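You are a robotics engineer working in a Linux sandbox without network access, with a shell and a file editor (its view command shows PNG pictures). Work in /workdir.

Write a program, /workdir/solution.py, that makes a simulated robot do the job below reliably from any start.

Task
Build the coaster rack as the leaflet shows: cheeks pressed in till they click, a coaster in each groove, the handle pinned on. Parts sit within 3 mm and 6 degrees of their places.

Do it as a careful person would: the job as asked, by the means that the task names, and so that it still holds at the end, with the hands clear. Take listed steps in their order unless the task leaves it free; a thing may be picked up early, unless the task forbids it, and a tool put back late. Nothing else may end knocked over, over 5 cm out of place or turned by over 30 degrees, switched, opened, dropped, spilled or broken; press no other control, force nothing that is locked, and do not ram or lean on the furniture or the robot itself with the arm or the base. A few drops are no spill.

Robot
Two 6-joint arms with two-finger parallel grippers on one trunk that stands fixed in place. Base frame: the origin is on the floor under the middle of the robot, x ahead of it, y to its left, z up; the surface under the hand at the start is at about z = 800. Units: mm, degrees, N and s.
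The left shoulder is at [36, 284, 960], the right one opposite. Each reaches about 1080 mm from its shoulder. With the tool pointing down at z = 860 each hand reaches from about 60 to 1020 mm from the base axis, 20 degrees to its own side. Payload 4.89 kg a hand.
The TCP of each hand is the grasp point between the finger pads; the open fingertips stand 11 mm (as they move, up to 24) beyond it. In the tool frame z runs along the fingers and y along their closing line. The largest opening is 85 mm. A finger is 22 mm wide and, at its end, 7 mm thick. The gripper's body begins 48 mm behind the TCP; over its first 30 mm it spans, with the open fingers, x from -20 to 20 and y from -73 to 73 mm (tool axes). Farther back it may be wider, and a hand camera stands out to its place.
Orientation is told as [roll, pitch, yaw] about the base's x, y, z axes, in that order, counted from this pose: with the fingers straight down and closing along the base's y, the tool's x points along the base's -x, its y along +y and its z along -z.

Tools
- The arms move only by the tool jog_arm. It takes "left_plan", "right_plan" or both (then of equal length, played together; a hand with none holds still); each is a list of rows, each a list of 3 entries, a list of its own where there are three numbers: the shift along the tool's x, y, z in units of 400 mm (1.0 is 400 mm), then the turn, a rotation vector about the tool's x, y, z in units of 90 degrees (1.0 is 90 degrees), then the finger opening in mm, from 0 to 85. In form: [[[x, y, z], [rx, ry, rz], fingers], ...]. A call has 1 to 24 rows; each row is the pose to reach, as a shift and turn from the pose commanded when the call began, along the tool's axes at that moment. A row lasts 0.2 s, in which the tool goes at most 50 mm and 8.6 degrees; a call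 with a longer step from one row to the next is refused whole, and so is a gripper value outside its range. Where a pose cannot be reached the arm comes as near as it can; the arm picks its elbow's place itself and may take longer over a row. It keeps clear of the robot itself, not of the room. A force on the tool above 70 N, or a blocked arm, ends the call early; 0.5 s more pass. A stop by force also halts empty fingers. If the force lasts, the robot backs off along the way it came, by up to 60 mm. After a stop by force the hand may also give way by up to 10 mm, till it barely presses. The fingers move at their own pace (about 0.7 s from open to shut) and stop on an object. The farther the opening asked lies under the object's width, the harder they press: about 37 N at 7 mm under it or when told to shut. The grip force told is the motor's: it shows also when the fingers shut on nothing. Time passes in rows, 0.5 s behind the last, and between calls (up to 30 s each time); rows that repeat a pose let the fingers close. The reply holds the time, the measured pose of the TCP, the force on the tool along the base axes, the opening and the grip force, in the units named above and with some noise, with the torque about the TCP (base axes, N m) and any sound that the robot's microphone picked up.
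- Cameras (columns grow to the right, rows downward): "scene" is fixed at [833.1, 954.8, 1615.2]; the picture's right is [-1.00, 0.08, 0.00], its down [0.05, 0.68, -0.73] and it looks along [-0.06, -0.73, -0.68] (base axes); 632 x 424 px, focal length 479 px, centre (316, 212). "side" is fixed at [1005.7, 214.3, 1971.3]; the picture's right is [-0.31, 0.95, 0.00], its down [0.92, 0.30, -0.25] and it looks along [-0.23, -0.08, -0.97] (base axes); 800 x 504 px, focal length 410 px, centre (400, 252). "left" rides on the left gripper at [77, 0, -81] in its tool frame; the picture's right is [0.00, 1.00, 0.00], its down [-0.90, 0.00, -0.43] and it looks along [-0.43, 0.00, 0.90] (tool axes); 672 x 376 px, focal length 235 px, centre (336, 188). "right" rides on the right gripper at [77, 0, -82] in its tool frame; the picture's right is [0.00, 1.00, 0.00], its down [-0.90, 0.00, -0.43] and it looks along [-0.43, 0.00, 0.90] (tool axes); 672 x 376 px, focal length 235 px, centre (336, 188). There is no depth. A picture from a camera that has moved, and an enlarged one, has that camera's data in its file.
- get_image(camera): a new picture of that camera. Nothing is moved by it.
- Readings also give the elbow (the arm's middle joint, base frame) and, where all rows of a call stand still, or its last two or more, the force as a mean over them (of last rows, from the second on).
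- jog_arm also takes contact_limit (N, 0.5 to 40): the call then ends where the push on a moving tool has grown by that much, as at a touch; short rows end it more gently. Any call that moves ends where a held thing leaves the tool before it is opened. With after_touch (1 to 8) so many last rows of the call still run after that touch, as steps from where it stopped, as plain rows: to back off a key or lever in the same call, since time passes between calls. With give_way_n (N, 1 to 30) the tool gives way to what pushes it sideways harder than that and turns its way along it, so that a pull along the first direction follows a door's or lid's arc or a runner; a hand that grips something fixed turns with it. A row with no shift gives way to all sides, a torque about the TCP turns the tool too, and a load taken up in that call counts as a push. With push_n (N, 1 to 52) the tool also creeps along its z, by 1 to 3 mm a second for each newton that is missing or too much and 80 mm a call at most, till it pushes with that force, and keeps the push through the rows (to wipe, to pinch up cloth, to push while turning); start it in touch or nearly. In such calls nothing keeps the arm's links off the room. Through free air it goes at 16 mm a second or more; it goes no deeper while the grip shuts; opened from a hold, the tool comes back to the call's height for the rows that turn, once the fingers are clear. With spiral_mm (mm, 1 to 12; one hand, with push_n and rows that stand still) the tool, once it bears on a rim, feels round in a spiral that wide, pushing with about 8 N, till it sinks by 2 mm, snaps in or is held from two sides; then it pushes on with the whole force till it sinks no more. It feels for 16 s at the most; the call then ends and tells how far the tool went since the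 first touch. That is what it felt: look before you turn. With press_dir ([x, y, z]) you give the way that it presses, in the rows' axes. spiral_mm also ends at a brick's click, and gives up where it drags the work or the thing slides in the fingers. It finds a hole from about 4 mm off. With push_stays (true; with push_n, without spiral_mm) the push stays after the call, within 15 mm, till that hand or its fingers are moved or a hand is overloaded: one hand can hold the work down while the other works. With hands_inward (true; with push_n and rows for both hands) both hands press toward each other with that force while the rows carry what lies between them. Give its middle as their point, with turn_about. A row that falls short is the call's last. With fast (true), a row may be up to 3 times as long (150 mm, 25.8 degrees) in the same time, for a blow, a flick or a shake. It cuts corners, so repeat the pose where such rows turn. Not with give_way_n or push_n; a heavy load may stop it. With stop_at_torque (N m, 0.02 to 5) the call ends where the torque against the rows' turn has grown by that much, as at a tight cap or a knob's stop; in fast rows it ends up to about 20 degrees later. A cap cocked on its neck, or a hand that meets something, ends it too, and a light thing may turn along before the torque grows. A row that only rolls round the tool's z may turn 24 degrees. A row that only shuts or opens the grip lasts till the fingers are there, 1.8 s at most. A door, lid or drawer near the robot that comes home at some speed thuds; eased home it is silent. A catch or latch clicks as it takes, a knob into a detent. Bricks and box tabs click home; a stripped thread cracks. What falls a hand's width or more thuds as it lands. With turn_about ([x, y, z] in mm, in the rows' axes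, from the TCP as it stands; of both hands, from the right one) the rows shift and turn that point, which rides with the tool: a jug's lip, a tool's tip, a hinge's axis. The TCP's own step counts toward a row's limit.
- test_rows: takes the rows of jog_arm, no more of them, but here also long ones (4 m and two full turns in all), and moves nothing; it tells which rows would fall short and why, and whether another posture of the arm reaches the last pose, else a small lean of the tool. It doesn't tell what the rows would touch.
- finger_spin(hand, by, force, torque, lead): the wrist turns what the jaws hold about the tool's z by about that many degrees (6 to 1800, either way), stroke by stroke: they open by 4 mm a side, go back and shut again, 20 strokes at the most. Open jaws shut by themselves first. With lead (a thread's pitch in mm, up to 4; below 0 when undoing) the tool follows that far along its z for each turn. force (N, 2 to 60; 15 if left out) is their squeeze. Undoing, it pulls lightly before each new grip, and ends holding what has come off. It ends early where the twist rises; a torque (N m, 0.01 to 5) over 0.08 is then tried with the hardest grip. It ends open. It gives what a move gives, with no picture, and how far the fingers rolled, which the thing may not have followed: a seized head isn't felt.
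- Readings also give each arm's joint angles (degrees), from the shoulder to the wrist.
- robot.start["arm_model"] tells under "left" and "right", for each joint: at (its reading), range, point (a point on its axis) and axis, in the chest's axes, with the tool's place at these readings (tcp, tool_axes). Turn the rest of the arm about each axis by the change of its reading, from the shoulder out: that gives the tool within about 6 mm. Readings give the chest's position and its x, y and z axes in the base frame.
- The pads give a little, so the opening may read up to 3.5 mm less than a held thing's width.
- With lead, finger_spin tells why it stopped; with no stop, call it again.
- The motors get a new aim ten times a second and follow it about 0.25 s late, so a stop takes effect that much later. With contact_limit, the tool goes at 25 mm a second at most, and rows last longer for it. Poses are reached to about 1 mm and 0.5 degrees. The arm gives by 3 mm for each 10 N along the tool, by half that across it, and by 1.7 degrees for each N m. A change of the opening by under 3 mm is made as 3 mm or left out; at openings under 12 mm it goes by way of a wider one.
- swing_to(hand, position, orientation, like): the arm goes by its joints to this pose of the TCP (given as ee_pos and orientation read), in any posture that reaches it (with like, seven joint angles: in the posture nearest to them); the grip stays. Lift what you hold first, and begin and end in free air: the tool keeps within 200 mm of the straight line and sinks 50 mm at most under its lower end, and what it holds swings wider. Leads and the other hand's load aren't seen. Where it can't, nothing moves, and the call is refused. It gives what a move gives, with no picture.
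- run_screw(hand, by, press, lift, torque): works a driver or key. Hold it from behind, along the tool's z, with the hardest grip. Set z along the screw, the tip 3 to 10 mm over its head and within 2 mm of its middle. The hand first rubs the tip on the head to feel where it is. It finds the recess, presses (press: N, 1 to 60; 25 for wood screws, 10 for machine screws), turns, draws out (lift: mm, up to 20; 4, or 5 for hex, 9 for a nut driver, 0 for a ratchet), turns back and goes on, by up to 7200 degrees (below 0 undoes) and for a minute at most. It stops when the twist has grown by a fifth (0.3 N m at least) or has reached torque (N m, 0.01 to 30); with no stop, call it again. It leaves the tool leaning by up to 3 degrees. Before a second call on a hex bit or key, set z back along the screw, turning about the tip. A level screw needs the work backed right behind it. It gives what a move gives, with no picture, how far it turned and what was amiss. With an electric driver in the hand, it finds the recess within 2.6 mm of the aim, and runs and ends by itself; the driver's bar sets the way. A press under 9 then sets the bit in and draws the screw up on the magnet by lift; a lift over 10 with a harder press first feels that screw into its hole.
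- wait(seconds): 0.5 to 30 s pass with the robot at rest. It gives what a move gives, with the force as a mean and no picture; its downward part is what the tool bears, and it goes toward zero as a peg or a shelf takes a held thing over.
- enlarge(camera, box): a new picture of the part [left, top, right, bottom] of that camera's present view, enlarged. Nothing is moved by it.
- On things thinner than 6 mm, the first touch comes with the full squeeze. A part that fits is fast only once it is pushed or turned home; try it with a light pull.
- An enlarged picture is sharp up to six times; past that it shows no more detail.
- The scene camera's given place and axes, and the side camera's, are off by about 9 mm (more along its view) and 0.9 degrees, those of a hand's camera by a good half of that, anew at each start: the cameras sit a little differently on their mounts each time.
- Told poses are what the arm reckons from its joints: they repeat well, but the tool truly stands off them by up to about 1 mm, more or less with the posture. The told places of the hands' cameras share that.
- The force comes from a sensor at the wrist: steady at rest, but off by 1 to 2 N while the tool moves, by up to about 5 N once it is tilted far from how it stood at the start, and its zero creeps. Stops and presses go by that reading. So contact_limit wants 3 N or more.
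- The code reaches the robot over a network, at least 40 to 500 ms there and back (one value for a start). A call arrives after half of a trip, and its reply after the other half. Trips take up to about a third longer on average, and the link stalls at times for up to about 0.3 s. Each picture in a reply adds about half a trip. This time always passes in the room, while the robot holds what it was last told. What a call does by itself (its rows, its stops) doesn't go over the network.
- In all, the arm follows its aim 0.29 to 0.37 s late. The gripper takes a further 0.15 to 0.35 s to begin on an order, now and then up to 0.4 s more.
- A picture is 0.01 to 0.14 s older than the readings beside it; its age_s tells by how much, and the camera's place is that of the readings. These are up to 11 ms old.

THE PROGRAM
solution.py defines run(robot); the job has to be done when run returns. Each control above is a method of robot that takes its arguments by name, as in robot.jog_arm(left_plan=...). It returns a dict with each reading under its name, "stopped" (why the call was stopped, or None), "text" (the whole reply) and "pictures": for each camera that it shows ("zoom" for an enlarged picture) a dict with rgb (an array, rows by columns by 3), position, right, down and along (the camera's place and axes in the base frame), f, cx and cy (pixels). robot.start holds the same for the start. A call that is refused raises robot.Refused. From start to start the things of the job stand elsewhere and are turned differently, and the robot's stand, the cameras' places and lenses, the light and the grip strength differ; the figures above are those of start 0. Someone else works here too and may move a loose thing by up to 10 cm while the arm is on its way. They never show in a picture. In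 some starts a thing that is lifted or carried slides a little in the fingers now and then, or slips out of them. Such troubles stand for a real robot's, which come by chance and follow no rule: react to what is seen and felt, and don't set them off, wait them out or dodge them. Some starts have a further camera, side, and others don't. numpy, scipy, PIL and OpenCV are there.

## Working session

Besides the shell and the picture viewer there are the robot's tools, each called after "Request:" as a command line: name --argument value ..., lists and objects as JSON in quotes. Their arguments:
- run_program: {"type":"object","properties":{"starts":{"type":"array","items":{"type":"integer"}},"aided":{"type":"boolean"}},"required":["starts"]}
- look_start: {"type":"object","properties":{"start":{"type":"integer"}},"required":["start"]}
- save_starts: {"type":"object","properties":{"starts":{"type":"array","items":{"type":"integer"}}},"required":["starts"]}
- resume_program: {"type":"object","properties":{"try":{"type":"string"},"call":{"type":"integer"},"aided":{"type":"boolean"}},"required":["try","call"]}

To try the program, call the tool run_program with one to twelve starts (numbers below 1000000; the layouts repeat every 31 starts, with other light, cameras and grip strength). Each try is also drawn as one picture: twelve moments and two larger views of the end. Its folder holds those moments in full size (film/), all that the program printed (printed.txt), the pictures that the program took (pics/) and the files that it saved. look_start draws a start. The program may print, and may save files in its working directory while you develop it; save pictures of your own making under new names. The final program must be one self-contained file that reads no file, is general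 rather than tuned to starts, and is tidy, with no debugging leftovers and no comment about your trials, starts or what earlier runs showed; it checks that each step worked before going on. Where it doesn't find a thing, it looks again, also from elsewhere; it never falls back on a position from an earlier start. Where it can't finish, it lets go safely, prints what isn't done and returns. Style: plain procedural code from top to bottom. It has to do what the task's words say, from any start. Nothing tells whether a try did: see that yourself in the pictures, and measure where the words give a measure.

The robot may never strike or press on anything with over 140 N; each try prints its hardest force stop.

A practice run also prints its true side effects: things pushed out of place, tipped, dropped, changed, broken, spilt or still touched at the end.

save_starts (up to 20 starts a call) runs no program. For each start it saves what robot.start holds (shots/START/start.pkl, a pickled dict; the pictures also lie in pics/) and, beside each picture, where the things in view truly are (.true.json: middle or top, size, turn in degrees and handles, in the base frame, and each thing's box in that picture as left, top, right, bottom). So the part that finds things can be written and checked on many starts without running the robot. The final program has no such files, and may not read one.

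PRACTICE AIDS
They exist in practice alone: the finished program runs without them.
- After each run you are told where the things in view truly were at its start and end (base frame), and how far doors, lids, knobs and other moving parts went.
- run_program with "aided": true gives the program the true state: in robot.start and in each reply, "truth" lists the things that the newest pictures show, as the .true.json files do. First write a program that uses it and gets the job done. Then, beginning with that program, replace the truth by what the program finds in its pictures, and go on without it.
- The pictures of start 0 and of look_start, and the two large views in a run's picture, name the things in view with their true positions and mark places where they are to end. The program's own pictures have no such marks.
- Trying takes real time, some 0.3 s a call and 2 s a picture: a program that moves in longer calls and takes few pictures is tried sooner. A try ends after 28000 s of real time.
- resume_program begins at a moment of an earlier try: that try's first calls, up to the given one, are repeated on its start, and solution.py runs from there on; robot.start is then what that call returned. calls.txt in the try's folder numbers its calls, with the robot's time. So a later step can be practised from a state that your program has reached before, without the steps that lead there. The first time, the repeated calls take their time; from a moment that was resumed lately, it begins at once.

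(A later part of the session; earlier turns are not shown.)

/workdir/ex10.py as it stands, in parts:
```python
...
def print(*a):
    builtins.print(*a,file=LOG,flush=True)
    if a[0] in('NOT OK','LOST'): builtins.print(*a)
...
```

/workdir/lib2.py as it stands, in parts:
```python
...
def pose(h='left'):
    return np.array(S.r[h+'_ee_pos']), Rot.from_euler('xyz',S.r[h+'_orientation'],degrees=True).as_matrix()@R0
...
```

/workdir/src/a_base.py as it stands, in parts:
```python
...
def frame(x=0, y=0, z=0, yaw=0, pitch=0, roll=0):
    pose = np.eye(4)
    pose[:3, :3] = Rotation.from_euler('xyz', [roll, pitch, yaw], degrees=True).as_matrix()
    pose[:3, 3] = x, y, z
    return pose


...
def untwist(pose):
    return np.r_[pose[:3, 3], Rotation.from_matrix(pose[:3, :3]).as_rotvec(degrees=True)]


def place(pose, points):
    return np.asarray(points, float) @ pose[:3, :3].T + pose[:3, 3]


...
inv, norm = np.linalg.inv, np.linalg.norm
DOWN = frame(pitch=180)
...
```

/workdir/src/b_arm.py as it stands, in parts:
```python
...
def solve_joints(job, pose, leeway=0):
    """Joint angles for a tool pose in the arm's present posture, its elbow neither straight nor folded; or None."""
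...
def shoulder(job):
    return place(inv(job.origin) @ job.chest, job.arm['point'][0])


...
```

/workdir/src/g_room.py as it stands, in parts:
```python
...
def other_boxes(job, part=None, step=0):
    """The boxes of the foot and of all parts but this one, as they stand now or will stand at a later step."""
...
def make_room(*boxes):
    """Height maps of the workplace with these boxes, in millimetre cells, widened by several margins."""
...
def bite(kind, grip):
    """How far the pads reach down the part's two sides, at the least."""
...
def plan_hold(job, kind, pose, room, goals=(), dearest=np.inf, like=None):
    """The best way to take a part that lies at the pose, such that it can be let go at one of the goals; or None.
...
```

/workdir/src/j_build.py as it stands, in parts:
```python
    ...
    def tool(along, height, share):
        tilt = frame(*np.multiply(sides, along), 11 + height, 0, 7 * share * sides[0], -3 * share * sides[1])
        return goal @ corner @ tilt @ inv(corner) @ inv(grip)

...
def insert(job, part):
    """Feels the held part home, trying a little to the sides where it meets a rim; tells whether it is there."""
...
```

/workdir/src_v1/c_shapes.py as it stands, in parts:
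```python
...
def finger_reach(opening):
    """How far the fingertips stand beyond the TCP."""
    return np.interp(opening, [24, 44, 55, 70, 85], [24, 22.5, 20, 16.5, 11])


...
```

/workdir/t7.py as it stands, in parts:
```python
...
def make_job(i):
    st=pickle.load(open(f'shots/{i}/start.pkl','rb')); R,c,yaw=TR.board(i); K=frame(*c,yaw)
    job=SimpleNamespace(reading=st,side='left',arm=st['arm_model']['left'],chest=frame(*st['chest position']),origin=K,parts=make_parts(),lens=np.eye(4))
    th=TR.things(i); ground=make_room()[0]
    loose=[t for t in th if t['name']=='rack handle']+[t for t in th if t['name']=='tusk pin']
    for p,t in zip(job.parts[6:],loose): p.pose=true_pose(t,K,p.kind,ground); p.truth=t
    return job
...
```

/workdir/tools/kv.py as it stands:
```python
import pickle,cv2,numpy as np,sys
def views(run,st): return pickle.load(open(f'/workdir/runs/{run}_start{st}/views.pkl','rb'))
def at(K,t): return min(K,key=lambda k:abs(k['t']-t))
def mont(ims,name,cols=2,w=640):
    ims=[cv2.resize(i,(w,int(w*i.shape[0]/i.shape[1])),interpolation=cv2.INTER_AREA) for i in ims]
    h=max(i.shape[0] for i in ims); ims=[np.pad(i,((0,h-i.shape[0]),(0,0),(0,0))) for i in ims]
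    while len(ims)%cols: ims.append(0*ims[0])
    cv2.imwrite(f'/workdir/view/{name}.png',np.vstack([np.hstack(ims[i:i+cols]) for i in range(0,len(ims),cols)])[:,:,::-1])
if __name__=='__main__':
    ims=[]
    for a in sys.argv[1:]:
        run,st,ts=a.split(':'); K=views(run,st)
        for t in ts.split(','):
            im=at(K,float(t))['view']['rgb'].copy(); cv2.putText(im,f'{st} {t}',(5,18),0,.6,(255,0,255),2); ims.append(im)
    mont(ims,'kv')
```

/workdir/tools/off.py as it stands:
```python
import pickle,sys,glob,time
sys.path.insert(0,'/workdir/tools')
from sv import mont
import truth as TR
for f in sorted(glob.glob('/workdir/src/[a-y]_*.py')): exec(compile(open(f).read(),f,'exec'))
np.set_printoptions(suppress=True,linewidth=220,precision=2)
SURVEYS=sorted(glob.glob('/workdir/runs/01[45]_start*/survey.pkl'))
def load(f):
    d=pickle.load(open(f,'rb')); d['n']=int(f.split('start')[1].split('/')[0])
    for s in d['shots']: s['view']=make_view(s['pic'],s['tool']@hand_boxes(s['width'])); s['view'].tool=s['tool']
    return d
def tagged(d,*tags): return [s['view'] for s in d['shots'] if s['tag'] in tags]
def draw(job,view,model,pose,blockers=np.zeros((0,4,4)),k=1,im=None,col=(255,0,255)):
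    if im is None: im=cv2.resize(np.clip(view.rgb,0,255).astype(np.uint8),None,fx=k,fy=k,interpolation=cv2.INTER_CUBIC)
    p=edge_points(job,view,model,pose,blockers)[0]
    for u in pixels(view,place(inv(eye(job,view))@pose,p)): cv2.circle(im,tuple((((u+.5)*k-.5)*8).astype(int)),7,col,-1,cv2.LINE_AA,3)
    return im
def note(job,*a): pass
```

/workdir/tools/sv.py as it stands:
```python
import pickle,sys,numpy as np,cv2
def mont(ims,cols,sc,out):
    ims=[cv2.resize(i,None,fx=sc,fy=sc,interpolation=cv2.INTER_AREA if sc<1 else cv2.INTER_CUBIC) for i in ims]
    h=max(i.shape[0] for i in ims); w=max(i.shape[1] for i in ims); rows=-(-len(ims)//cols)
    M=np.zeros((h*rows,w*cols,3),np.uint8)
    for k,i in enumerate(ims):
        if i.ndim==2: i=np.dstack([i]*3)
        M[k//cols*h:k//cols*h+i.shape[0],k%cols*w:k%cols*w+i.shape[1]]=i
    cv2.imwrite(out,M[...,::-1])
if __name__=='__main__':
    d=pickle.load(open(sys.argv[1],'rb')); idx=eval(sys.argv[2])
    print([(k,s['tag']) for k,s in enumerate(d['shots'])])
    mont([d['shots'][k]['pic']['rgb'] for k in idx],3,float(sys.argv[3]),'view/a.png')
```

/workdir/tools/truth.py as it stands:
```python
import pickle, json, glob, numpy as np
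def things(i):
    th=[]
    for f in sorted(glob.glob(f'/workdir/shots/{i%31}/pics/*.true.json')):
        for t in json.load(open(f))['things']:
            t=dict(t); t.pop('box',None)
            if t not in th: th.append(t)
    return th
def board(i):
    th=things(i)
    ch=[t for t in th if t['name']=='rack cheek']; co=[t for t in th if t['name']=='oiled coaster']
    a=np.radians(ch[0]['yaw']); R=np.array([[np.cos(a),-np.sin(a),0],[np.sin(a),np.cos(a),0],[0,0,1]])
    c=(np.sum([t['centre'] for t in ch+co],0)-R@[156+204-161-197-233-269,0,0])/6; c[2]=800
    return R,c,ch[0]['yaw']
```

View /workdir/view/kv.png

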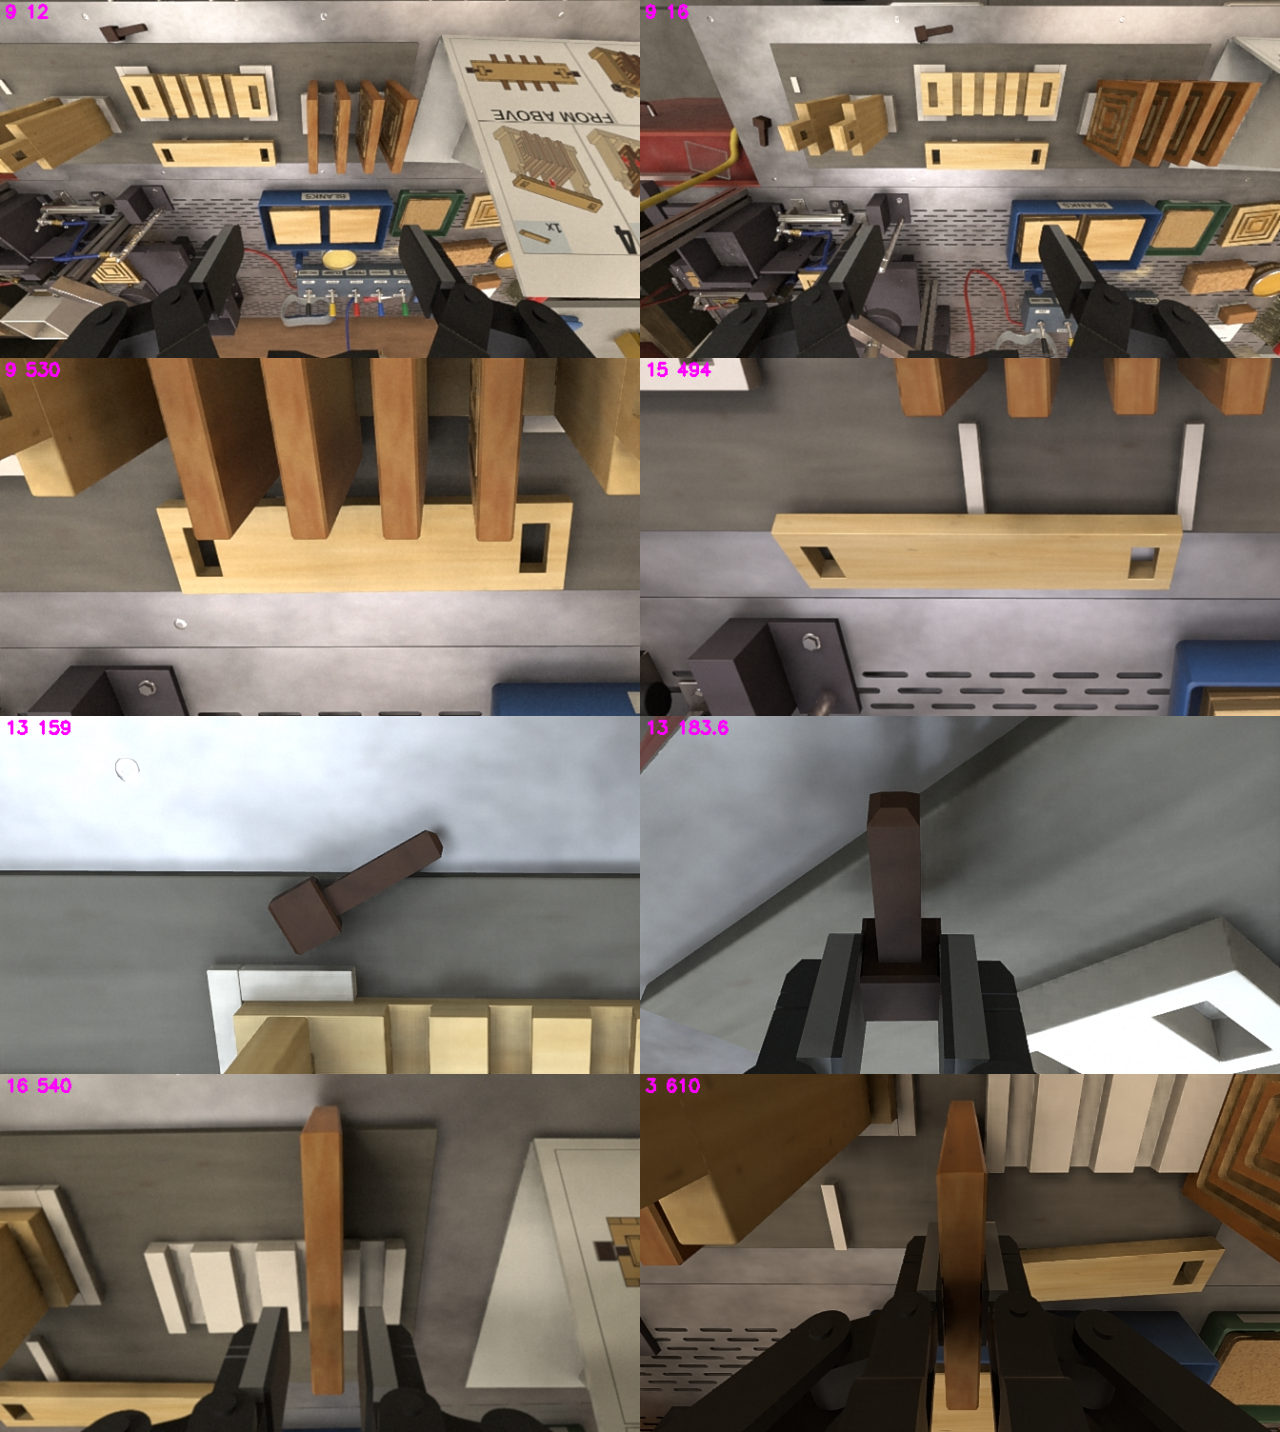

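```bash
cd /workdir && cat t7.py | head -40; for k in 9 15 16 13 3; do echo "== $k"; ./L 022 $k | grep -a 'hemmed\|loose plan\| spot \|colours handle' | head -8 | cut -c1-130; done
```

```text
exec(open('tools/off.py').read())
def true_pose(t,K,kind,ground):
    c=place(inv(K),t['centre']); yaw=t['yaw']-np.degrees(np.arctan2(K[1,0],K[0,0]))
    P=frame(*c,yaw)
    if kind is PIN_KIND: P=P@frame(-PINOFF)
    tl=t['tilt'] if t['tilt']<45 else 7
    c=[]
    for pi,ro in itertools.product(np.arange(-14,28,1.),np.arange(-36,36.1,1.5)):
        if abs(np.degrees(np.arccos(np.cos(np.radians(pi))*np.cos(np.radians(ro))))-tl)<.9: c.append(resting(kind,ground,P,([pi],[ro])))
    return min(c,key=lambda p:place(p,kind.cloud.mean(0))[2])
PINOFF=18
def make_job(i):
    st=pickle.load(open(f'shots/{i}/start.pkl','rb')); R,c,yaw=TR.board(i); K=frame(*c,yaw)
    job=SimpleNamespace(reading=st,side='left',arm=st['arm_model']['left'],chest=frame(*st['chest position']),origin=K,parts=make_parts(),lens=np.eye(4))
    th=TR.things(i); ground=make_room()[0]
    loose=[t for t in th if t['name']=='rack handle']+[t for t in th if t['name']=='tusk pin']
    for p,t in zip(job.parts[6:],loose): p.pose=true_pose(t,K,p.kind,ground); p.truth=t
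    return job
if __name__=='__main__':
    job=make_job(0); print(job.parts[7].truth)
    for i in range(31):
        job=make_job(i)
        print(i,*[(round(place(p.pose,[PINOFF*(p.kind is PIN_KIND),0,0])[2]-p.truth['centre'][2]+800,1).item(),round(np.degrees(np.arccos(p.pose[2,2]))),p.truth['tilt']) for p in job.parts[6:]])
== 9
 39.0 colours handle [(([-4, 59, 0]), 0.93), (([26, 61, 0]), 0.66)]
 39.0 hemmed? handle 2 1.3 1.3
 39.0 hemmed? pin 2 4.4 13.3
 49.9 spot pin 7.82 [240 -75 17.5 -7.9 0 179.8]
 49.9 loose plan pin 3.75 [-5 -0.2 26 -179.6 0 0 ] 30
 66.5 spot pin 7.83 [240 -75 17.5 -7.9 0 179.8]
 89.8 hemmed? pin 2 0.0 0.0
 224.1 hemmed? handle 7 1.3 99
== 15
 35.2 colours handle [(([46, 95, 180]), 0.95), (([76, 97, 180]), 0.64)]
 35.2 hemmed? handle 2 99 99
 35.2 hemmed? pin 2 3.7 3.7
 35.2 hemmed? pin 2 1.5 1.5
 211.8 hemmed? handle 7 99 99
 211.8 hemmed? pin 7 3.7 3.7
 211.8 hemmed? pin 7 1.5 1.5
 494.6 colours handle [(([48, 97, 180]), 0.98), (([18, 99, 180]), 0.65)]
== 16
 38.6 colours handle [(([-100, 99, -6]), 0.97), (([-130, 105, 180]), 0.64)]
 38.6 hemmed? handle 2 99 99
 38.6 hemmed? pin 2 1.0 1.0
 38.6 hemmed? pin 2 0.0 0.0
 250.7 hemmed? handle 7 99 99
 250.7 hemmed? pin 7 1.0 1.0
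 250.7 hemmed? pin 7 0.0 0.0
 497.8 spot coaster 10.01 [-120 -65 56.5 0 0 0 ]
== 13
 34.4 colours handle [(([86, 101, 180]), 0.93), (([116, 103, 0]), 0.61)]
 34.4 hemmed? handle 2 99 99
 34.4 hemmed? pin 2 11.0 11.6
 34.4 hemmed? pin 2 0.0 0.0
 151.0 hemmed? handle 7 99 99
 151.0 hemmed? pin 7 11.6 99
 159.2 spot pin 5.6 [200 -70 17.5 -7.9 0 179.8]
 159.2 loose plan pin 10.18 [2.6 1.9 22.6 163.1 53 -28.8] 30
== 3
 39.0 colours handle [(([-198, 107, 6]), 0.91), (([-168, 109, 6]), 0.64)]
 39.0 hemmed? handle 2 99 99
 39.0 hemmed? pin 2 3.8 3.8
 39.0 hemmed? pin 2 3.0 0.8
 189.0 hemmed? handle 7 99 99
 189.0 hemmed? pin 7 3.8 3.8
 189.0 hemmed? pin 7 0.8 0.8
 346.4 spot coaster 8.5 [-130 35 56.5 0 0 0 ]
```

```bash
cd /workdir && cat tools/off.py; cat > t15.py <<'EOF'
exec(open('t7.py').read().split("if __name__")[0])
def show(plan,kind):
    if plan is None: return 'NONE'
    hold=inv(plan.grip); tip=place(hold,[0,0,finger_reach(kind.width)]); 
    return '%.1f[%d,%d,%d t%d o%d b%d]'%(plan.cost,*tip.round(),round(np.degrees(np.arccos(min(1,-plan.tool[2,2])))),plan.opening,bite(kind,plan.grip))
def one(i):
    job=make_job(i); p=job.parts[6]
    six=untwist(job.origin); sh=shoulder(job); rs=place(inv(job.origin)@job.chest,job.reading['arm_model']['right']['point'][0])
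    now,late=make_room(other_boxes(job,p)),make_room(other_boxes(job,p,7))
    y,pi,ro=Rotation.from_matrix(p.pose[:3,:3]).as_euler('ZYX',degrees=True)
    return '%2d K(%d,%d y%d) L(%d,%d) R(%d,%d) H(%d,%d,%d y%d p%d r%d) now %s late %s lategoal %s pins %s'%(i,six[0],six[1],six[5],sh[0],sh[1],rs[0],rs[1],*p.pose[:3,3],y,pi,ro,show(plan_hold(job,p.kind,p.pose,now),p.kind),show(plan_hold(job,p.kind,p.pose,late),p.kind),show(plan_hold(job,p.kind,p.pose,late,p.goals),p.kind), [tuple(q.pose[:2,3].round().astype(int).tolist()) for q in job.parts[7:]])
if __name__=='__main__':
    import multiprocessing
    with multiprocessing.Pool(8) as P:
        for s in P.map(one,range(31)): print(s)
EOF
nproc; time python3 t15.py
```

```text
import pickle,sys,glob,time
sys.path.insert(0,'/workdir/tools')
from sv import mont
import truth as TR
for f in sorted(glob.glob('/workdir/src/[a-y]_*.py')): exec(compile(open(f).read(),f,'exec'))
np.set_printoptions(suppress=True,linewidth=220,precision=2)
SURVEYS=sorted(glob.glob('/workdir/runs/01[45]_start*/survey.pkl'))
def load(f):
    d=pickle.load(open(f,'rb')); d['n']=int(f.split('start')[1].split('/')[0])
    for s in d['shots']: s['view']=make_view(s['pic'],s['tool']@hand_boxes(s['width'])); s['view'].tool=s['tool']
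    return d
def tagged(d,*tags): return [s['view'] for s in d['shots'] if s['tag'] in tags]
def draw(job,view,model,pose,blockers=np.zeros((0,4,4)),k=1,im=None,col=(255,0,255)):
    if im is None: im=cv2.resize(np.clip(view.rgb,0,255).astype(np.uint8),None,fx=k,fy=k,interpolation=cv2.INTER_CUBIC)
    p=edge_points(job,view,model,pose,blockers)[0]
    for u in pixels(view,place(inv(eye(job,view))@pose,p)): cv2.circle(im,tuple((((u+.5)*k-.5)*8).astype(int)),7,col,-1,cv2.LINE_AA,3)
    return im
def note(job,*a): pass
2
 0 K(686,-13 y-135) L(135,-749) R(729,-155) H(186,108,12 y-169 p-2 r9) now 5.5[55,0,-3 t6 o55 b7] late 4.4[38,0,-3 t2 o55 b4] lategoal 6.0[-55,0,-3 t6 o55 b9] pins [(288, -55), (374, 60)]
 1 K(756,56 y-135) L(235,-749) R(829,-155) H(0,64,22 y0 p0 r0) now 1.3[0,0,-3 t0 o55 b9] late NONE lategoal NONE pins [(199, 57), (347, 36)]
 2 K(686,-84 y-135) L(85,-799) R(679,-205) H(10,-100,13 y-3 p1 r14) now 4.0[20,0,-3 t12 o55 b7] late 15.7[72,0,-1 t19 o50 b8] lategoal 16.7[72,0,-1 t19 o50 b9] pins [(327, -101), (255, 52)]
 3 K(395,425 y-89) L(4,-335) R(844,-335) H(-203,111,11 y5 p1 r-10) now 8.5[-20,0,-1 t8 o50 b5] late 7.7[-38,0,-1 t8 o55 b5] lategoal 8.2[-38,0,-1 t8 o55 b7] pins [(193, 100), (299, 103)]
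 4 K(756,56 y-135) L(235,-749) R(829,-155) H(4,83,22 y-19 p0 r0) now 1.3[0,0,-3 t0 o55 b9] late 3.9[-38,0,-3 t0 o55 b9] lategoal 4.3[-38,0,-3 t0 o55 b9] pins [(251, -134), (279, 90)]
 5 K(445,525 y-89) L(105,-385) R(945,-385) H(0,64,22 y0 p0 r0) now 1.3[0,0,-3 t0 o55 b9] late NONE lategoal NONE pins [(220, -51), (351, 22)]
 6 K(721,-49 y-135) L(135,-799) R(729,-205) H(0,64,22 y0 p0 r0) now 1.3[0,0,-3 t0 o55 b9] late NONE lategoal NONE pins [(184, 52), (301, 7)]
 7 K(686,-84 y-135) L(86,-799) R(680,-205) H(5,83,22 y-158 p0 r0) now 1.3[0,0,-3 t0 o55 b8] late 3.9[-38,0,-3 t0 o55 b9] lategoal 4.3[38,0,-3 t0 o55 b9] pins [(298, -54), (376, 110)]
 8 K(445,425 y-89) L(5,-385) R(845,-385) H(58,106,15 y-15 p-1 r-18) now 2.5[0,0,-3 t15 o55 b7] late 2.5[0,0,-3 t15 o55 b7] lategoal 2.9[0,0,-3 t15 o55 b9] pins [(205, 99), (282, 84)]
 9 K(756,-13 y-135) L(185,-799) R(779,-205) H(0,64,22 y0 p0 r0) now 1.3[0,0,-3 t0 o55 b9] late NONE lategoal NONE pins [(58, -108), (362, 48)]
10 K(445,525 y-89) L(104,-385) R(944,-385) H(0,64,22 y0 p0 r0) now 1.3[0,0,-3 t0 o55 b9] late NONE lategoal NONE pins [(241, -37), (270, 118)]
11 K(445,525 y-89) L(104,-385) R(944,-385) H(-45,60,22 y176 p0 r0) now 1.3[0,0,-3 t0 o55 b9] late 4.9[72,0,-3 t0 o55 b9] lategoal 5.6[-55,0,-8 t14 o55 b16] pins [(150, -88), (336, 83)]
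12 K(686,-13 y-135) L(135,-749) R(729,-155) H(-17,44,22 y-5 p0 r0) now 3.3[0,0,-3 t0 o55 b9] late 8.3[-72,0,-3 t14 o55 b11] lategoal 11.0[-72,0,-1 t14 o55 b9] pins [(252, -98), (370, 62)]
13 K(721,21 y-135) L(185,-749) R(779,-155) H(87,106,13 y179 p0 r22) now 10.8[20,-1,-3 t17 o55 b4] late 10.8[20,-1,-3 t17 o55 b4] lategoal NONE pins [(42, -99), (339, 5)]
14 K(756,-13 y-135) L(185,-799) R(779,-205) H(0,64,22 y0 p0 r0) now 1.3[0,0,-3 t0 o55 b9] late NONE lategoal NONE pins [(142, -128), (266, 100)]
15 K(686,-13 y-135) L(135,-749) R(729,-155) H(48,100,16 y0 p0 r-29) now NONE late NONE lategoal NONE pins [(257, -92), (305, 158)]
16 K(721,-49 y-135) L(135,-799) R(729,-205) H(-102,104,17 y173 p4 r10) now 7.6[-72,-1,-3 t10 o55 b3] late 9.6[-72,-1,-3 t10 o55 b3] lategoal NONE pins [(251, -72), (348, 4)]
17 K(756,-13 y-135) L(185,-799) R(779,-205) H(18,43,22 y-1 p0 r0) now 5.0[0,0,-3 t0 o50 b8] late NONE lategoal NONE pins [(227, -57), (271, -18)]
18 K(395,475 y-89) L(54,-334) R(894,-334) H(0,64,22 y0 p0 r0) now 1.3[0,0,-3 t0 o55 b9] late NONE lategoal NONE pins [(225, 56), (317, 80)]
19 K(686,-13 y-135) L(135,-749) R(729,-155) H(-31,80,22 y174 p0 r0) now 1.3[0,0,-3 t0 o55 b9] late 4.1[55,0,-3 t0 o55 b9] lategoal 3.8[-55,0,-11 t0 o55 b17] pins [(243, -70), (364, 87)]
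20 K(445,475 y-89) L(54,-385) R(894,-385) H(85,99,17 y-21 p-3 r-16) now 3.1[0,0,-3 t14 o55 b7] late 3.1[0,0,-3 t14 o55 b7] lategoal 2.7[0,0,-8 t14 o55 b14] pins [(180, -110), (345, 22)]
21 K(445,525 y-89) L(104,-384) R(944,-384) H(203,64,17 y0 p0 r-6) now 5.3[55,0,-3 t3 o55 b7] late 4.5[38,0,-3 t3 o55 b7] lategoal 4.9[38,0,-3 t3 o55 b9] pins [(158, -125), (343, -5)]
22 K(721,-49 y-135) L(135,-799) R(729,-205) H(-24,77,22 y-156 p0 r0) now 1.3[0,0,-3 t0 o55 b9] late 6.9[-38,0,-3 t0 o50 b9] lategoal 6.0[38,0,-11 t0 o50 b17] pins [(-8, -81), (295, -22)]
23 K(756,56 y-135) L(235,-749) R(829,-155) H(-22,83,22 y172 p0 r0) now 1.3[0,0,-3 t0 o55 b9] late 4.1[55,0,-3 t0 o55 b9] lategoal 3.8[-55,0,-11 t0 o55 b17] pins [(202, 81), (362, 28)]
24 K(445,525 y-89) L(104,-385) R(944,-385) H(138,112,11 y-7 p-1 r-10) now 5.5[-55,0,-3 t8 o55 b7] late 5.5[-55,0,-3 t8 o55 b7] lategoal 6.0[-55,0,-3 t8 o55 b9] pins [(111, -116), (273, 126)]
25 K(686,-13 y-135) L(135,-749) R(729,-155) H(-58,85,21 y178 p3 r0) now 1.3[0,0,-3 t4 o55 b8] late 2.3[20,0,-3 t4 o55 b9] lategoal 1.8[-20,0,-8 t4 o55 b14] pins [(80, -108), (350, 46)]
26 K(721,21 y-135) L(185,-749) R(779,-155) H(0,64,22 y0 p0 r0) now 1.3[0,0,-3 t0 o55 b9] late NONE lategoal NONE pins [(207, 74), (346, -14)]
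27 K(721,21 y-135) L(185,-749) R(779,-155) H(-25,57,22 y171 p0 r0) now 1.3[0,0,-3 t0 o55 b9] late 6.3[72,0,-3 t14 o55 b11] lategoal 7.6[-55,0,-8 t14 o55 b16] pins [(237, 109), (336, 81)]
28 K(721,-49 y-135) L(135,-799) R(729,-205) H(26,82,22 y177 p0 r0) now 1.3[0,0,-3 t0 o55 b9] late 4.8[-55,0,-3 t0 o55 b9] lategoal 4.4[55,0,-11 t0 o55 b17] pins [(230, -35), (326, 21)]
29 K(650,-49 y-135) L(85,-749) R(679,-155) H(105,108,12 y166 p2 r7) now 2.6[0,0,-3 t5 o55 b7] late 2.6[0,0,-3 t5 o55 b7] lategoal 3.1[0,0,-3 t5 o55 b9] pins [(120, -119), (295, 28)]
30 K(445,475 y-89) L(54,-385) R(894,-385) H(-39,102,15 y0 p0 r-27) now 5.6[20,0,-1 t24 o55 b5] late 5.6[20,0,-1 t24 o55 b5] lategoal 6.1[20,0,-1 t24 o55 b7] pins [(260, -12), (338, -5)]
real	0m25.429s
user	0m46.278s
sys	0m0.627s
```

```bash
cd /workdir && ./L 022 3 1000 140 | awk '$1>186 && $1<375' | grep -av ' way \|strains\| stop '; echo; ./L 022 2 1000 140 | grep -av ' way \|strains\| stop \|hover\|took\|placed\|sighting\|colours' | awk '$1>380' | cut -c1-120 | head -60
```

```text
 189.0 placed cheek [-0.1 -1.3 0.2 -1.4 0.2 -0.1] 0.74 @[78.9 -29.3 90.2] y0 t1 TRUE d[3.1 3.9 -0.9] y0 t0
 189.0 hemmed? handle 7 99 99
 189.0 hemmed? pin 7 3.8 3.8
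 189.0 hemmed? pin 7 0.8 0.8
 189.0 plan coaster (8.2, ([0 , -37 , 48.5, -127.3, 127.3, 0 ]), 20, 45.0)
 195.3 hover coaster [0.3 0.2 0.3 0 0 0 ] 0.88 @[-160.7 0.2 59.8] y0 t0 TRUE d[2.8 2.3 -1.5] y0 t0
 202.6 took coaster 12.0 24.2 [-1.4 0.3 0.3 0 0 0.1]
 230.6 SNAG True [-1 -0.2 -0.1 0 ] [33 -24 88.2]
 232.7 grip coaster [-0.5 0.6 0.3 0.3 0.3 0.1] 0.88 @[24 -12.2 86.9] y0 t0 TRUE d[3.1 2 -0.7] y0 t0
 238.9 grip coaster [-1.1 0.5 1.8 0.4 0.1 0.1] 0.84 @[44.6 -26.2 84.4] y0 t0 TRUE d[3.4 1 0.9] y0 t0
 243.8 fed coaster (0, 0) short 10.5 [0.4 1 -10.5 0 -0.2 -0.2] [0.6, -0.4, 1.3]
 245.5 grip coaster [-1 0.5 1.8 0.4 0.1 0 ] 0.87 @[42.9 -28.1 86.2] y0 t0 TRUE d[3.1 0.9 1.1] y0 t0
 250.7 fed coaster (1.3, 0) short 10.3 [0.5 -0.5 -10.3 -0.2 -0.1 0.2] [0.7, -0.2, 0.3]
 252.4 grip coaster [-1.3 0.9 1.8 0.4 0.2 0.1] 0.87 @[45.8 -27.8 86.1] y0 t0 TRUE d[3.2 1.5 1.1] y0 t0
 257.4 fed coaster (-1.3, 0) short 10.3 [0.1 0.7 -10.3 0 0.1 -0.1] [0.2, -0.5, 1.1]
 259.0 grip coaster [-1.3 0.9 1.4 0.3 0.2 0 ] 0.86 @[41.7 -27.5 86.8] y0 t0 TRUE d[3.3 1.2 0.5] y0 t0
 265.1 fed coaster (0, 1.6) short -1.4 [-0.6 -0.2 1.4 -0.2 0 0.1] [0.8, -0.2, 0.5]
 268.9 placed coaster [0 0.2 -0.1 0.1 0 0 ] 0.9 @[45 -27.8 64.4] y0 t0 TRUE d[3 2.5 -1.1] y0 t0
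 268.9 plan coaster (7.2, ([0 , -33.3, 48.3, -123.1, 123.1, 8.6]), 20, -45.0)
 274.2 hover coaster [0.7 0.4 -0.7 -0.1 0 -0.1] 0.79 @[-196.3 0.4 58.8] y0 t0 TRUE d[2.4 2.2 -0.5] y0 t0
 281.4 took coaster 12.0 24.1 [-1 0 0.3 0 -0.1 0.1]
 291.7 SNAG True [-1.3 0.2 -0.2 0 ] [-121 56 83.1]
 293.8 grip coaster [-0.4 -0.2 -0.4 0 0.1 -0.1] 0.91 @[-136.5 56.4 83.7] y0 t1 TRUE d[2.8 2 -0.4] y0 t0
 314.4 SNAG True [-1.3 0 -0.2 0 ] [-41 -8 104.3]
 316.5 grip coaster [-0.4 -0.2 -0.2 0.1 -0.2 -0.1] 0.88 @[-41.1 5.4 105.7] y0 t0 TRUE d[3.2 1.7 -0.4] y0 t1
 324.4 grip coaster [-0.1 -0.2 -0.4 0.1 -0.1 -0.1] 0.87 @[-44.9 -27.4 87.3] y0 t0 TRUE d[2.9 2.5 0 ] y0 t0
 330.6 fed coaster (0, 0) short -0.3 [-0.1 0 0.3 -0.1 -0.1 -0.3] [0.4, 0.1, 1.0]
 334.1 placed coaster [0 0.5 -0.3 0.1 -0.1 0.3] 0.9 @[-45 -27.5 64.2] y0 t0 TRUE d[3 2.5 -0.9] y1 t0
 334.1 plan coaster (6.1, ([0 , 0 , 38.5, -127.3, 127.3, 0 ]), 20, 15.0)
 338.8 hover coaster [0.6 0.7 -0.1 -0.1 0.1 0 ] 0.92 @[-232.4 0.7 59.4] y0 t0 TRUE d[2.5 2.1 -1.1] y0 t0
 346.4 took coaster 12.0 24.0 [-0.6 -0.2 -0.2 0.1 -0.1 0.3]
 346.4 spot coaster 8.5 [-130 35 56.5 0 0 0 ]
 373.5 grip coaster [-0.2 -0.5 -0.1 0.4 0.1 -0.2] 0.91 @[-129.3 35 66.6] y0 t0 TRUE d[2.6 2.4 -0.3] y0 t0
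 373.5 spot coaster 6.7 [-130 35 56.5 0 0 0 ]

 384.2 grip coaster [-0.8 -0.2 0.9 -0.2 -0.1 -0.1] 0.9 @[45.2 -26.7 85.3] y0 t0 TRUE d[0.7 -0.5 -0.8] y0 t0
 390.4 fed coaster (0, 0) short 0.3 [-0.4 -0.3 -0.1 0.1 -0.3 0 ] [2.2, 1.2, 0.1]
 394.1 plan coaster (5.2, ([0 , -45.2, 37.1, -116.4, 116.4, 20.5]), 20, -45.0)
 410.4 SNAG True [1.2 0.3 0.2 0 ] [-193 16 80.6]
 412.5 grip coaster [-1.4 0 1.2 -0.2 -0.2 -0.1] 0.86 @[-196.8 3.5 80.4] y0 t0 TRUE d[0.9 -0.9 -0.8] y0 t0
 417.9 SNAG True [-0.9 0.6 -0.3 0 ] [-181 36 80.5]
 420.0 grip coaster [-1.1 -0.3 1.1 -0.4 -0.2 -0.2] 0.88 @[-189 26.8 80.5] y0 t0 TRUE d[0.9 -0.9 -1 ] y0 t0
 432.6 SNAG True [0.7 0.8 -0.1 0 ] [-101 84 82.2]
 434.7 grip coaster [-1.4 0 1 -0.2 -0.1 -0.1] 0.88 @[-113.8 85.4 79.2] y0 t0 TRUE d[0.7 -1.5 -0.7] y0 t0
 441.6 SNAG True [-0.1 -1.5 0.2 0 ] [-65 84 82.2]
 443.8 grip coaster [0 -1.9 2.4 0 0.9 0 ] 0.03 @[-75.8 83.8 79.7] y0 t1 TRUE d[-1.3 -0.6 1.9] y0 t0
 443.8 slid? [9.6 -0.1 21.3 0.3 27 0.1] 0.19 @[-77.5 68 43.6] y0 t27 TRUE d[0.4 15.1 38 ] y0 t0
 443.8 spot coaster 6.82 [-120 -35 56.5 0 0 0 ]
 456.4 SNAG True [1 0.6 0.2 0 ] [-104 53 83]
 458.6 grip coaster [-0.2 0.3 2.4 -0.3 -1.2 -0.2] 0.23 @[-104.8 67.6 81.1] y0 t26 TRUE d[0.9 14.1 39.5] y0 t0
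 458.6 slid? [-5 -0.4 -5.2 0 -27.5 0 ] 0.59 @[-103.7 93 107.2] y0 t0 TRUE d[-0.3 -11.2 13.4] y0 t0
 463.4 SNAG True [0.2 1 -0.2 0 ] [-104.4 92.6 84.2]
 465.5 grip coaster [0.9 -0.1 0.1 0.1 -0.4 -0.2] 0.5 @[-103.7 92.4 99.9] y0 t1 TRUE d[-0.2 -10.7 12.7] y0 t0
 465.5 slid? [2.6 0.2 -14.8 -0.5 1.7 -0.1] 0.86 @[-104.5 84.5 111.4] y0 t1 TRUE d[0.6 -2.7 1.2] y0 t0
 469.7 SNAG True [0.6 1.3 0 0 ] [-99.5 84.2 88.9]
 471.8 grip coaster [1.7 0.7 -1.4 0 -1.2 -0.1] 0.89 @[-103.5 82.5 106.3] y0 t0 TRUE d[1 -2.2 -0.7] y0 t0
 477.2 SNAG True [-1 0.3 -0.3 0 ] [-81 84 77.7]
 479.4 grip coaster [1.9 0.1 -2.2 0 -1.3 -0.1] 0.88 @[-94.9 81.9 86 ] y0 t0 TRUE d[0.9 -1.6 -0.5] y0 t0
 486.6 SNAG True [0.7 1 -0.1 0 ] [-45 84 77.7]
 488.7 grip coaster [1.4 0 -1.9 -0.1 -1.3 -0.1] 0.87 @[-58.2 82.2 80.3] y0 t0 TRUE d[0.9 -1.9 -0.7] y0 t0
 497.4 SNAG True [1.1 1 -0.2 0 ] [-9 64 67.6]
 499.5 grip coaster [1.6 0.3 -1.6 -0.1 -1.3 -0.1] 0.88 @[-12.3 74.9 70.1] y0 t0 TRUE d[0.3 -1.7 -0.5] y0 t0
 509.9 SNAG True [0 1.1 -0.2 0 ] [-17 0 86.9]
 512.0 grip coaster [1.8 0.2 -2.2 -0.2 -1.2 -0.2] 0.91 @[-11.1 10.5 89.7] y0 t0 TRUE d[1.1 -1.7 -0.2] y0 t0
 520.4 grip coaster [1.8 0.4 -1.9 -0.1 -1.1 -0.1] 0.86 @[-45.5 -30.9 88.7] y0 t1 TRUE d[0.9 -1.9 -0.1] y0 t1
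 526.9 fed coaster (0, 0) short -0.1 [-0.5 0.1 0.3 -0.4 0.1 0.1] [2.2, 1.5, 0.3]
 530.8 plan coaster (6.1, ([0 , 0 , 38.5, -127.3, 127.3, 0 ]), 20, 15.0)
 570.2 SNAG True [0.6 -0.9 0.2 0 ] [-23 78 70]
 572.4 grip coaster [-0.1 0 -0.1 0 -0.2 -0.1] 0.89 @[-36.7 84.5 73.1] y0 t0 TRUE d[0.6 -1.4 -0.5] y0 t0
 577.7 SNAG True [-0.6 -0.8 -0.1 0 ] [-13 64 66.5]
 579.9 grip coaster [-0.4 -0.3 0 0 -0.2 -0.2] 0.89 @[-20.6 75.8 68.8] y0 t0 TRUE d[0.1 -1.1 -0.3] y0 t0
 585.2 SNAG True [-1.1 -0.5 0 0 ] [-1 52 76.5]
 587.3 grip coaster [0 -0.2 0.4 0 -0.1 -0.2] 0.88 @[-8.8 60.2 65.8] y0 t0 TRUE d[1 -1.1 -0.3] y0 t0
 602.4 grip coaster [-0.1 -0.2 0.3 0 -0.1 -0.2] 0.89 @[15.1 -27.2 86.4] y0 t0 TRUE d[0.4 -0.8 0.2] y0 t0
 608.8 fed coaster (0, 0) short -0.0 [0.3 0 0 0.2 0 -0.2] [0.6, 0.5, 0.4]
 612.6 plan coaster (13.2, ([0 , -47.9, 40.9, -112.2, 112.2, 26.9]), 20, -15.0)
 642.2 SNAG True [-1 0.2 -0.4 0 ] [-155 92 66.7]
 644.1 grip coaster [-0.2 -0.1 -0.6 -0.1 0.2 0 ] 0.85 @[-167.2 91.8 66.9] y0 t0 TRUE d[0.3 -0.9 -1.3] y0 t0
 647.6 SNAG True [-1.3 -0.3 -0.5 0 ] [-155 92 66.7]
 649.6 grip coaster [-0.2 -0.1 -0.4 -0.1 0.2 -0.2] 0.85 @[-167.2 91.7 66.8] y0 t0 TRUE d[0.4 -0.8 -1.2] y0 t0
 682.4 SNAG True [-0.4 1.1 -0.5 0 ] [-15 -28 86.5]
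 684.1 grip coaster [-0.1 0.3 -0.4 -0.3 0.3 -0.3] 0.88 @[-15.9 -20.5 86.2] y0 t0 TRUE d[1 -1 -0.6] y0 t0
 687.7 SNAG True [0.8 -0.8 0.4 0 ] [-15 -28 86.5]
 689.4 grip coaster [-0.1 0.5 -0.5 -0.3 0.3 -0.3] 0.88 @[-15.6 -20.3 86.2] y0 t0 TRUE d[0.7 -1.2 -0.6] y0 t0
 694.0 grip coaster [-0.2 0 -0.4 -0.2 0.3 -0.3] 0.88 @[-15.7 -28 85.8] y0 t0 TRUE d[0.8 -0.7 -0.3] y0 t0
 700.3 fed coaster (0, 0) short 0.2 [-0.5 0.2 0 0 0 0.3] [3.0, 0.4, -0.7]
 712.3 closely handle @[200.1 -4.8 29.1] y0 t0 TRUE d[0.7 -0.6 -0.5] y0 t0 0.88
 712.3 plan handle (1.7, ([0 , 0 , 19.5, 0 , 180 , 0 ]), 55, 0.0)
 735.7 SNAG True [0 -1.6 0.1 0 ] [144 56 38.2]
 737.9 grip handle [-0.3 0.3 -0.1 0.1 -0.1 0 ] 0.91 @[154.8 45 38.6] y0 t0 TRUE d[0.7 -0.8 0 ] y0 t0
 744.7 SNAG True [-1.1 0 0 0 ] [108 64 57.6]
 746.9 grip handle [-0.3 0.4 -0.3 0 -0.1 0 ] 0.91 @[121.8 58.8 53.2] y0 t0 TRUE d[-0.2 -0.5 -0.6] y0 t0
 763.6 grip handle [-0.3 0.7 0 0 -0.2 0 ] 0.91 @[-0.1 -26.6 177.3] y0 t0 TRUE d[0.8 -0.6 -0.8] y0 t0
 771.7 fed handle (0, 0) short -0.1 [0.1 0.2 0.1 0 0 0.2] [0.4, -0.1, 0.7]
 783.3 closely pin @[311 -91.1 12.7] y-33 t22 TRUE d[0.7 -1.3 -1.1] y147 t21 0.89
```

```bash
cd /workdir && python3 tools/kv.py 022:2:434.7,443.8,458.6,471.8 && python3 - <<'EOF'
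import sys; sys.path.insert(0,'tools')
from kv import *
K=views('022',2)
for t in (434.7,443.8,458.6):
    k=at(K,t); v=k['view']; print(t,v['f'],v['centre'],v['rgb'].shape,(np.linalg.inv(k['origin']@k['tool'])@v['camera']).round(2)[:3,3])
EOF
grep -n '' runs/022_start2/calls.txt | awk -F'[: ]+' '$0 ~ /4(39|4[0-5])\.[0-9]/' | head -12 | cut -c1-150
```

```text
434.7 375.7 [365.6  94.4] (376, 672, 3) [ 76.4    0.29 -81.25]
443.8 375.7 [365.6  94.4] (376, 672, 3) [ 76.5    0.36 -81.18]
458.6 428.6 [363.4 211.7] (376, 672, 3) [ 76.16   0.57 -81.49]
253:253 439.9 s jog_arm
254:254 441.6 s jog_arm
255:255 443.8 s jog_arm
256:256 444.2 s enlarge
```

View /workdir/view/kv.png

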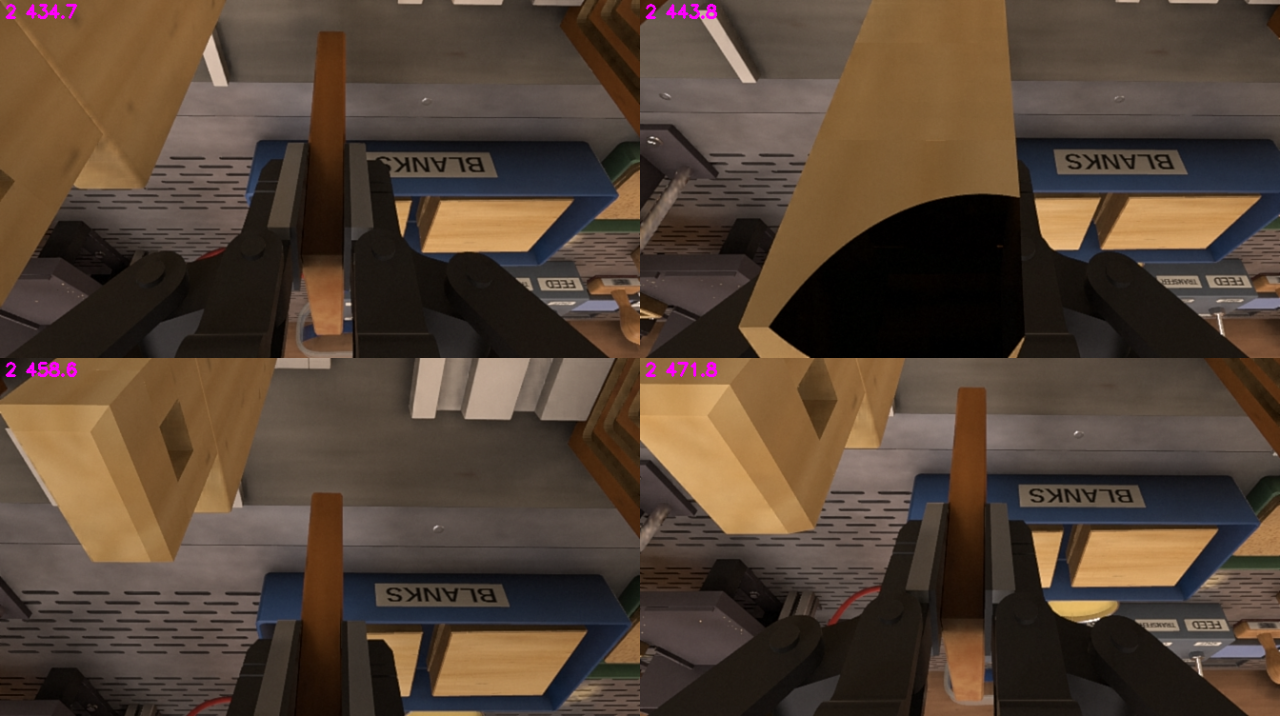

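```bash
cd /workdir && python3 - <<'EOF'
import glob,re,collections,numpy as np
D=collections.defaultdict(list)
for f in glob.glob('runs/022_*/log.txt'):
    for l in open(f):
        m=re.match(r'\s*[\d.]+ (hover|grip|placed) (\w+) \[.*?\] ([\d.]+)',l)
        if m: D[m[1],m[2]].append(float(m[3]))
        m=re.match(r'\s*[\d.]+ (closely) (\w+) .* ([\d.]+)$',l)
        if m: D[m[1],m[2]].append(float(m[3]))
for k in sorted(D): print(k,len(D[k]),np.sort(D[k])[:7],np.median(D[k]))
EOF
grep -ah ' fed ' runs/022_*/log.txt | awk '{k=$3" "$4 $5; n[k]++} END{for(k in n) print k,n[k]}' | sort
cat > t16.py <<'EOF'
exec(open('t7.py').read().split("if __name__")[0])
job=make_job(0); sh=shoulder(job); print(sh, job.arm['range'])
import types
for z in (30,120,190):
  for d in (250,280,300,330,850,880,900,910,920,930):
    pose=frame(sh[0],sh[1]+d,z,90)@DOWN
    j=solve_joints(job,pose,6); print(z,d,None if j is None else round(j[3]),end=' | ')
  print()
EOF
python3 t16.py
```

```text
('closely', 'coaster') 2 [0.71 0.83] 0.77
('closely', 'handle') 16 [0.83 0.88 0.9  0.9  0.91 0.91 0.91] 0.915
('closely', 'pin') 22 [0.25 0.39 0.8  0.8  0.84 0.85 0.86] 0.87
('grip', 'cheek') 97 [0.52 0.63 0.8  0.81 0.82 0.82 0.83] 0.88
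('grip', 'coaster') 171 [0.03 0.23 0.28 0.44 0.46 0.5  0.5 ] 0.86
('grip', 'handle') 42 [0.86 0.87 0.87 0.87 0.87 0.87 0.88] 0.88
('grip', 'pin') 29 [0.16 0.67 0.78 0.81 0.81 0.81 0.81] 0.84
('hover', 'cheek') 24 [0.67 0.84 0.85 0.85 0.86 0.87 0.87] 0.89
('hover', 'coaster') 45 [0.77 0.79 0.81 0.81 0.82 0.84 0.85] 0.91
('hover', 'handle') 14 [0.83 0.86 0.87 0.88 0.88 0.89 0.9 ] 0.905
('hover', 'pin') 20 [0.83 0.84 0.84 0.85 0.87 0.87 0.87] 0.88
('placed', 'cheek') 24 [0.69 0.7  0.71 0.72 0.72 0.72 0.72] 0.73
('placed', 'coaster') 42 [0.79 0.8  0.81 0.83 0.84 0.84 0.86] 0.89
('placed', 'handle') 7 [0.83 0.84 0.86 0.86 0.87 0.9  0.9 ] 0.86
('placed', 'pin') 14 [0.75 0.81 0.81 0.84 0.85 0.86 0.87] 0.87
cheek (0,0) 24
coaster (-1.3,0) 1
coaster (0,0) 42
coaster (0,1.6) 1
coaster (1.3,0) 2
handle (0,0) 7
handle (1.3,0) 1
pin (0,0) 14
[ 135.8  -749.46  160.1 ] [[-170.0, 170.0], [-95.0, 112.0], [0.0, 0.0], [2.0, 164.0], [-66.0, 273.0], [-170.0, 170.0], [-175.0, 175.0]]
30 250 158 | 30 280 154 | 30 300 152 | 30 330 148 | 30 850 48 | 30 880 36 | 30 900 25 | 30 910 17 | 30 920 None | 30 930 None | 
120 250 148 | 120 280 145 | 120 300 143 | 120 330 140 | 120 850 41 | 120 880 26 | 120 900 8 | 120 910 None | 120 920 None | 120 930 None | 
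190 250 138 | 190 280 136 | 190 300 134 | 190 330 131 | 190 850 31 | 190 880 8 | 190 900 None | 190 910 None | 190 920 None | 190 930 None | 
```

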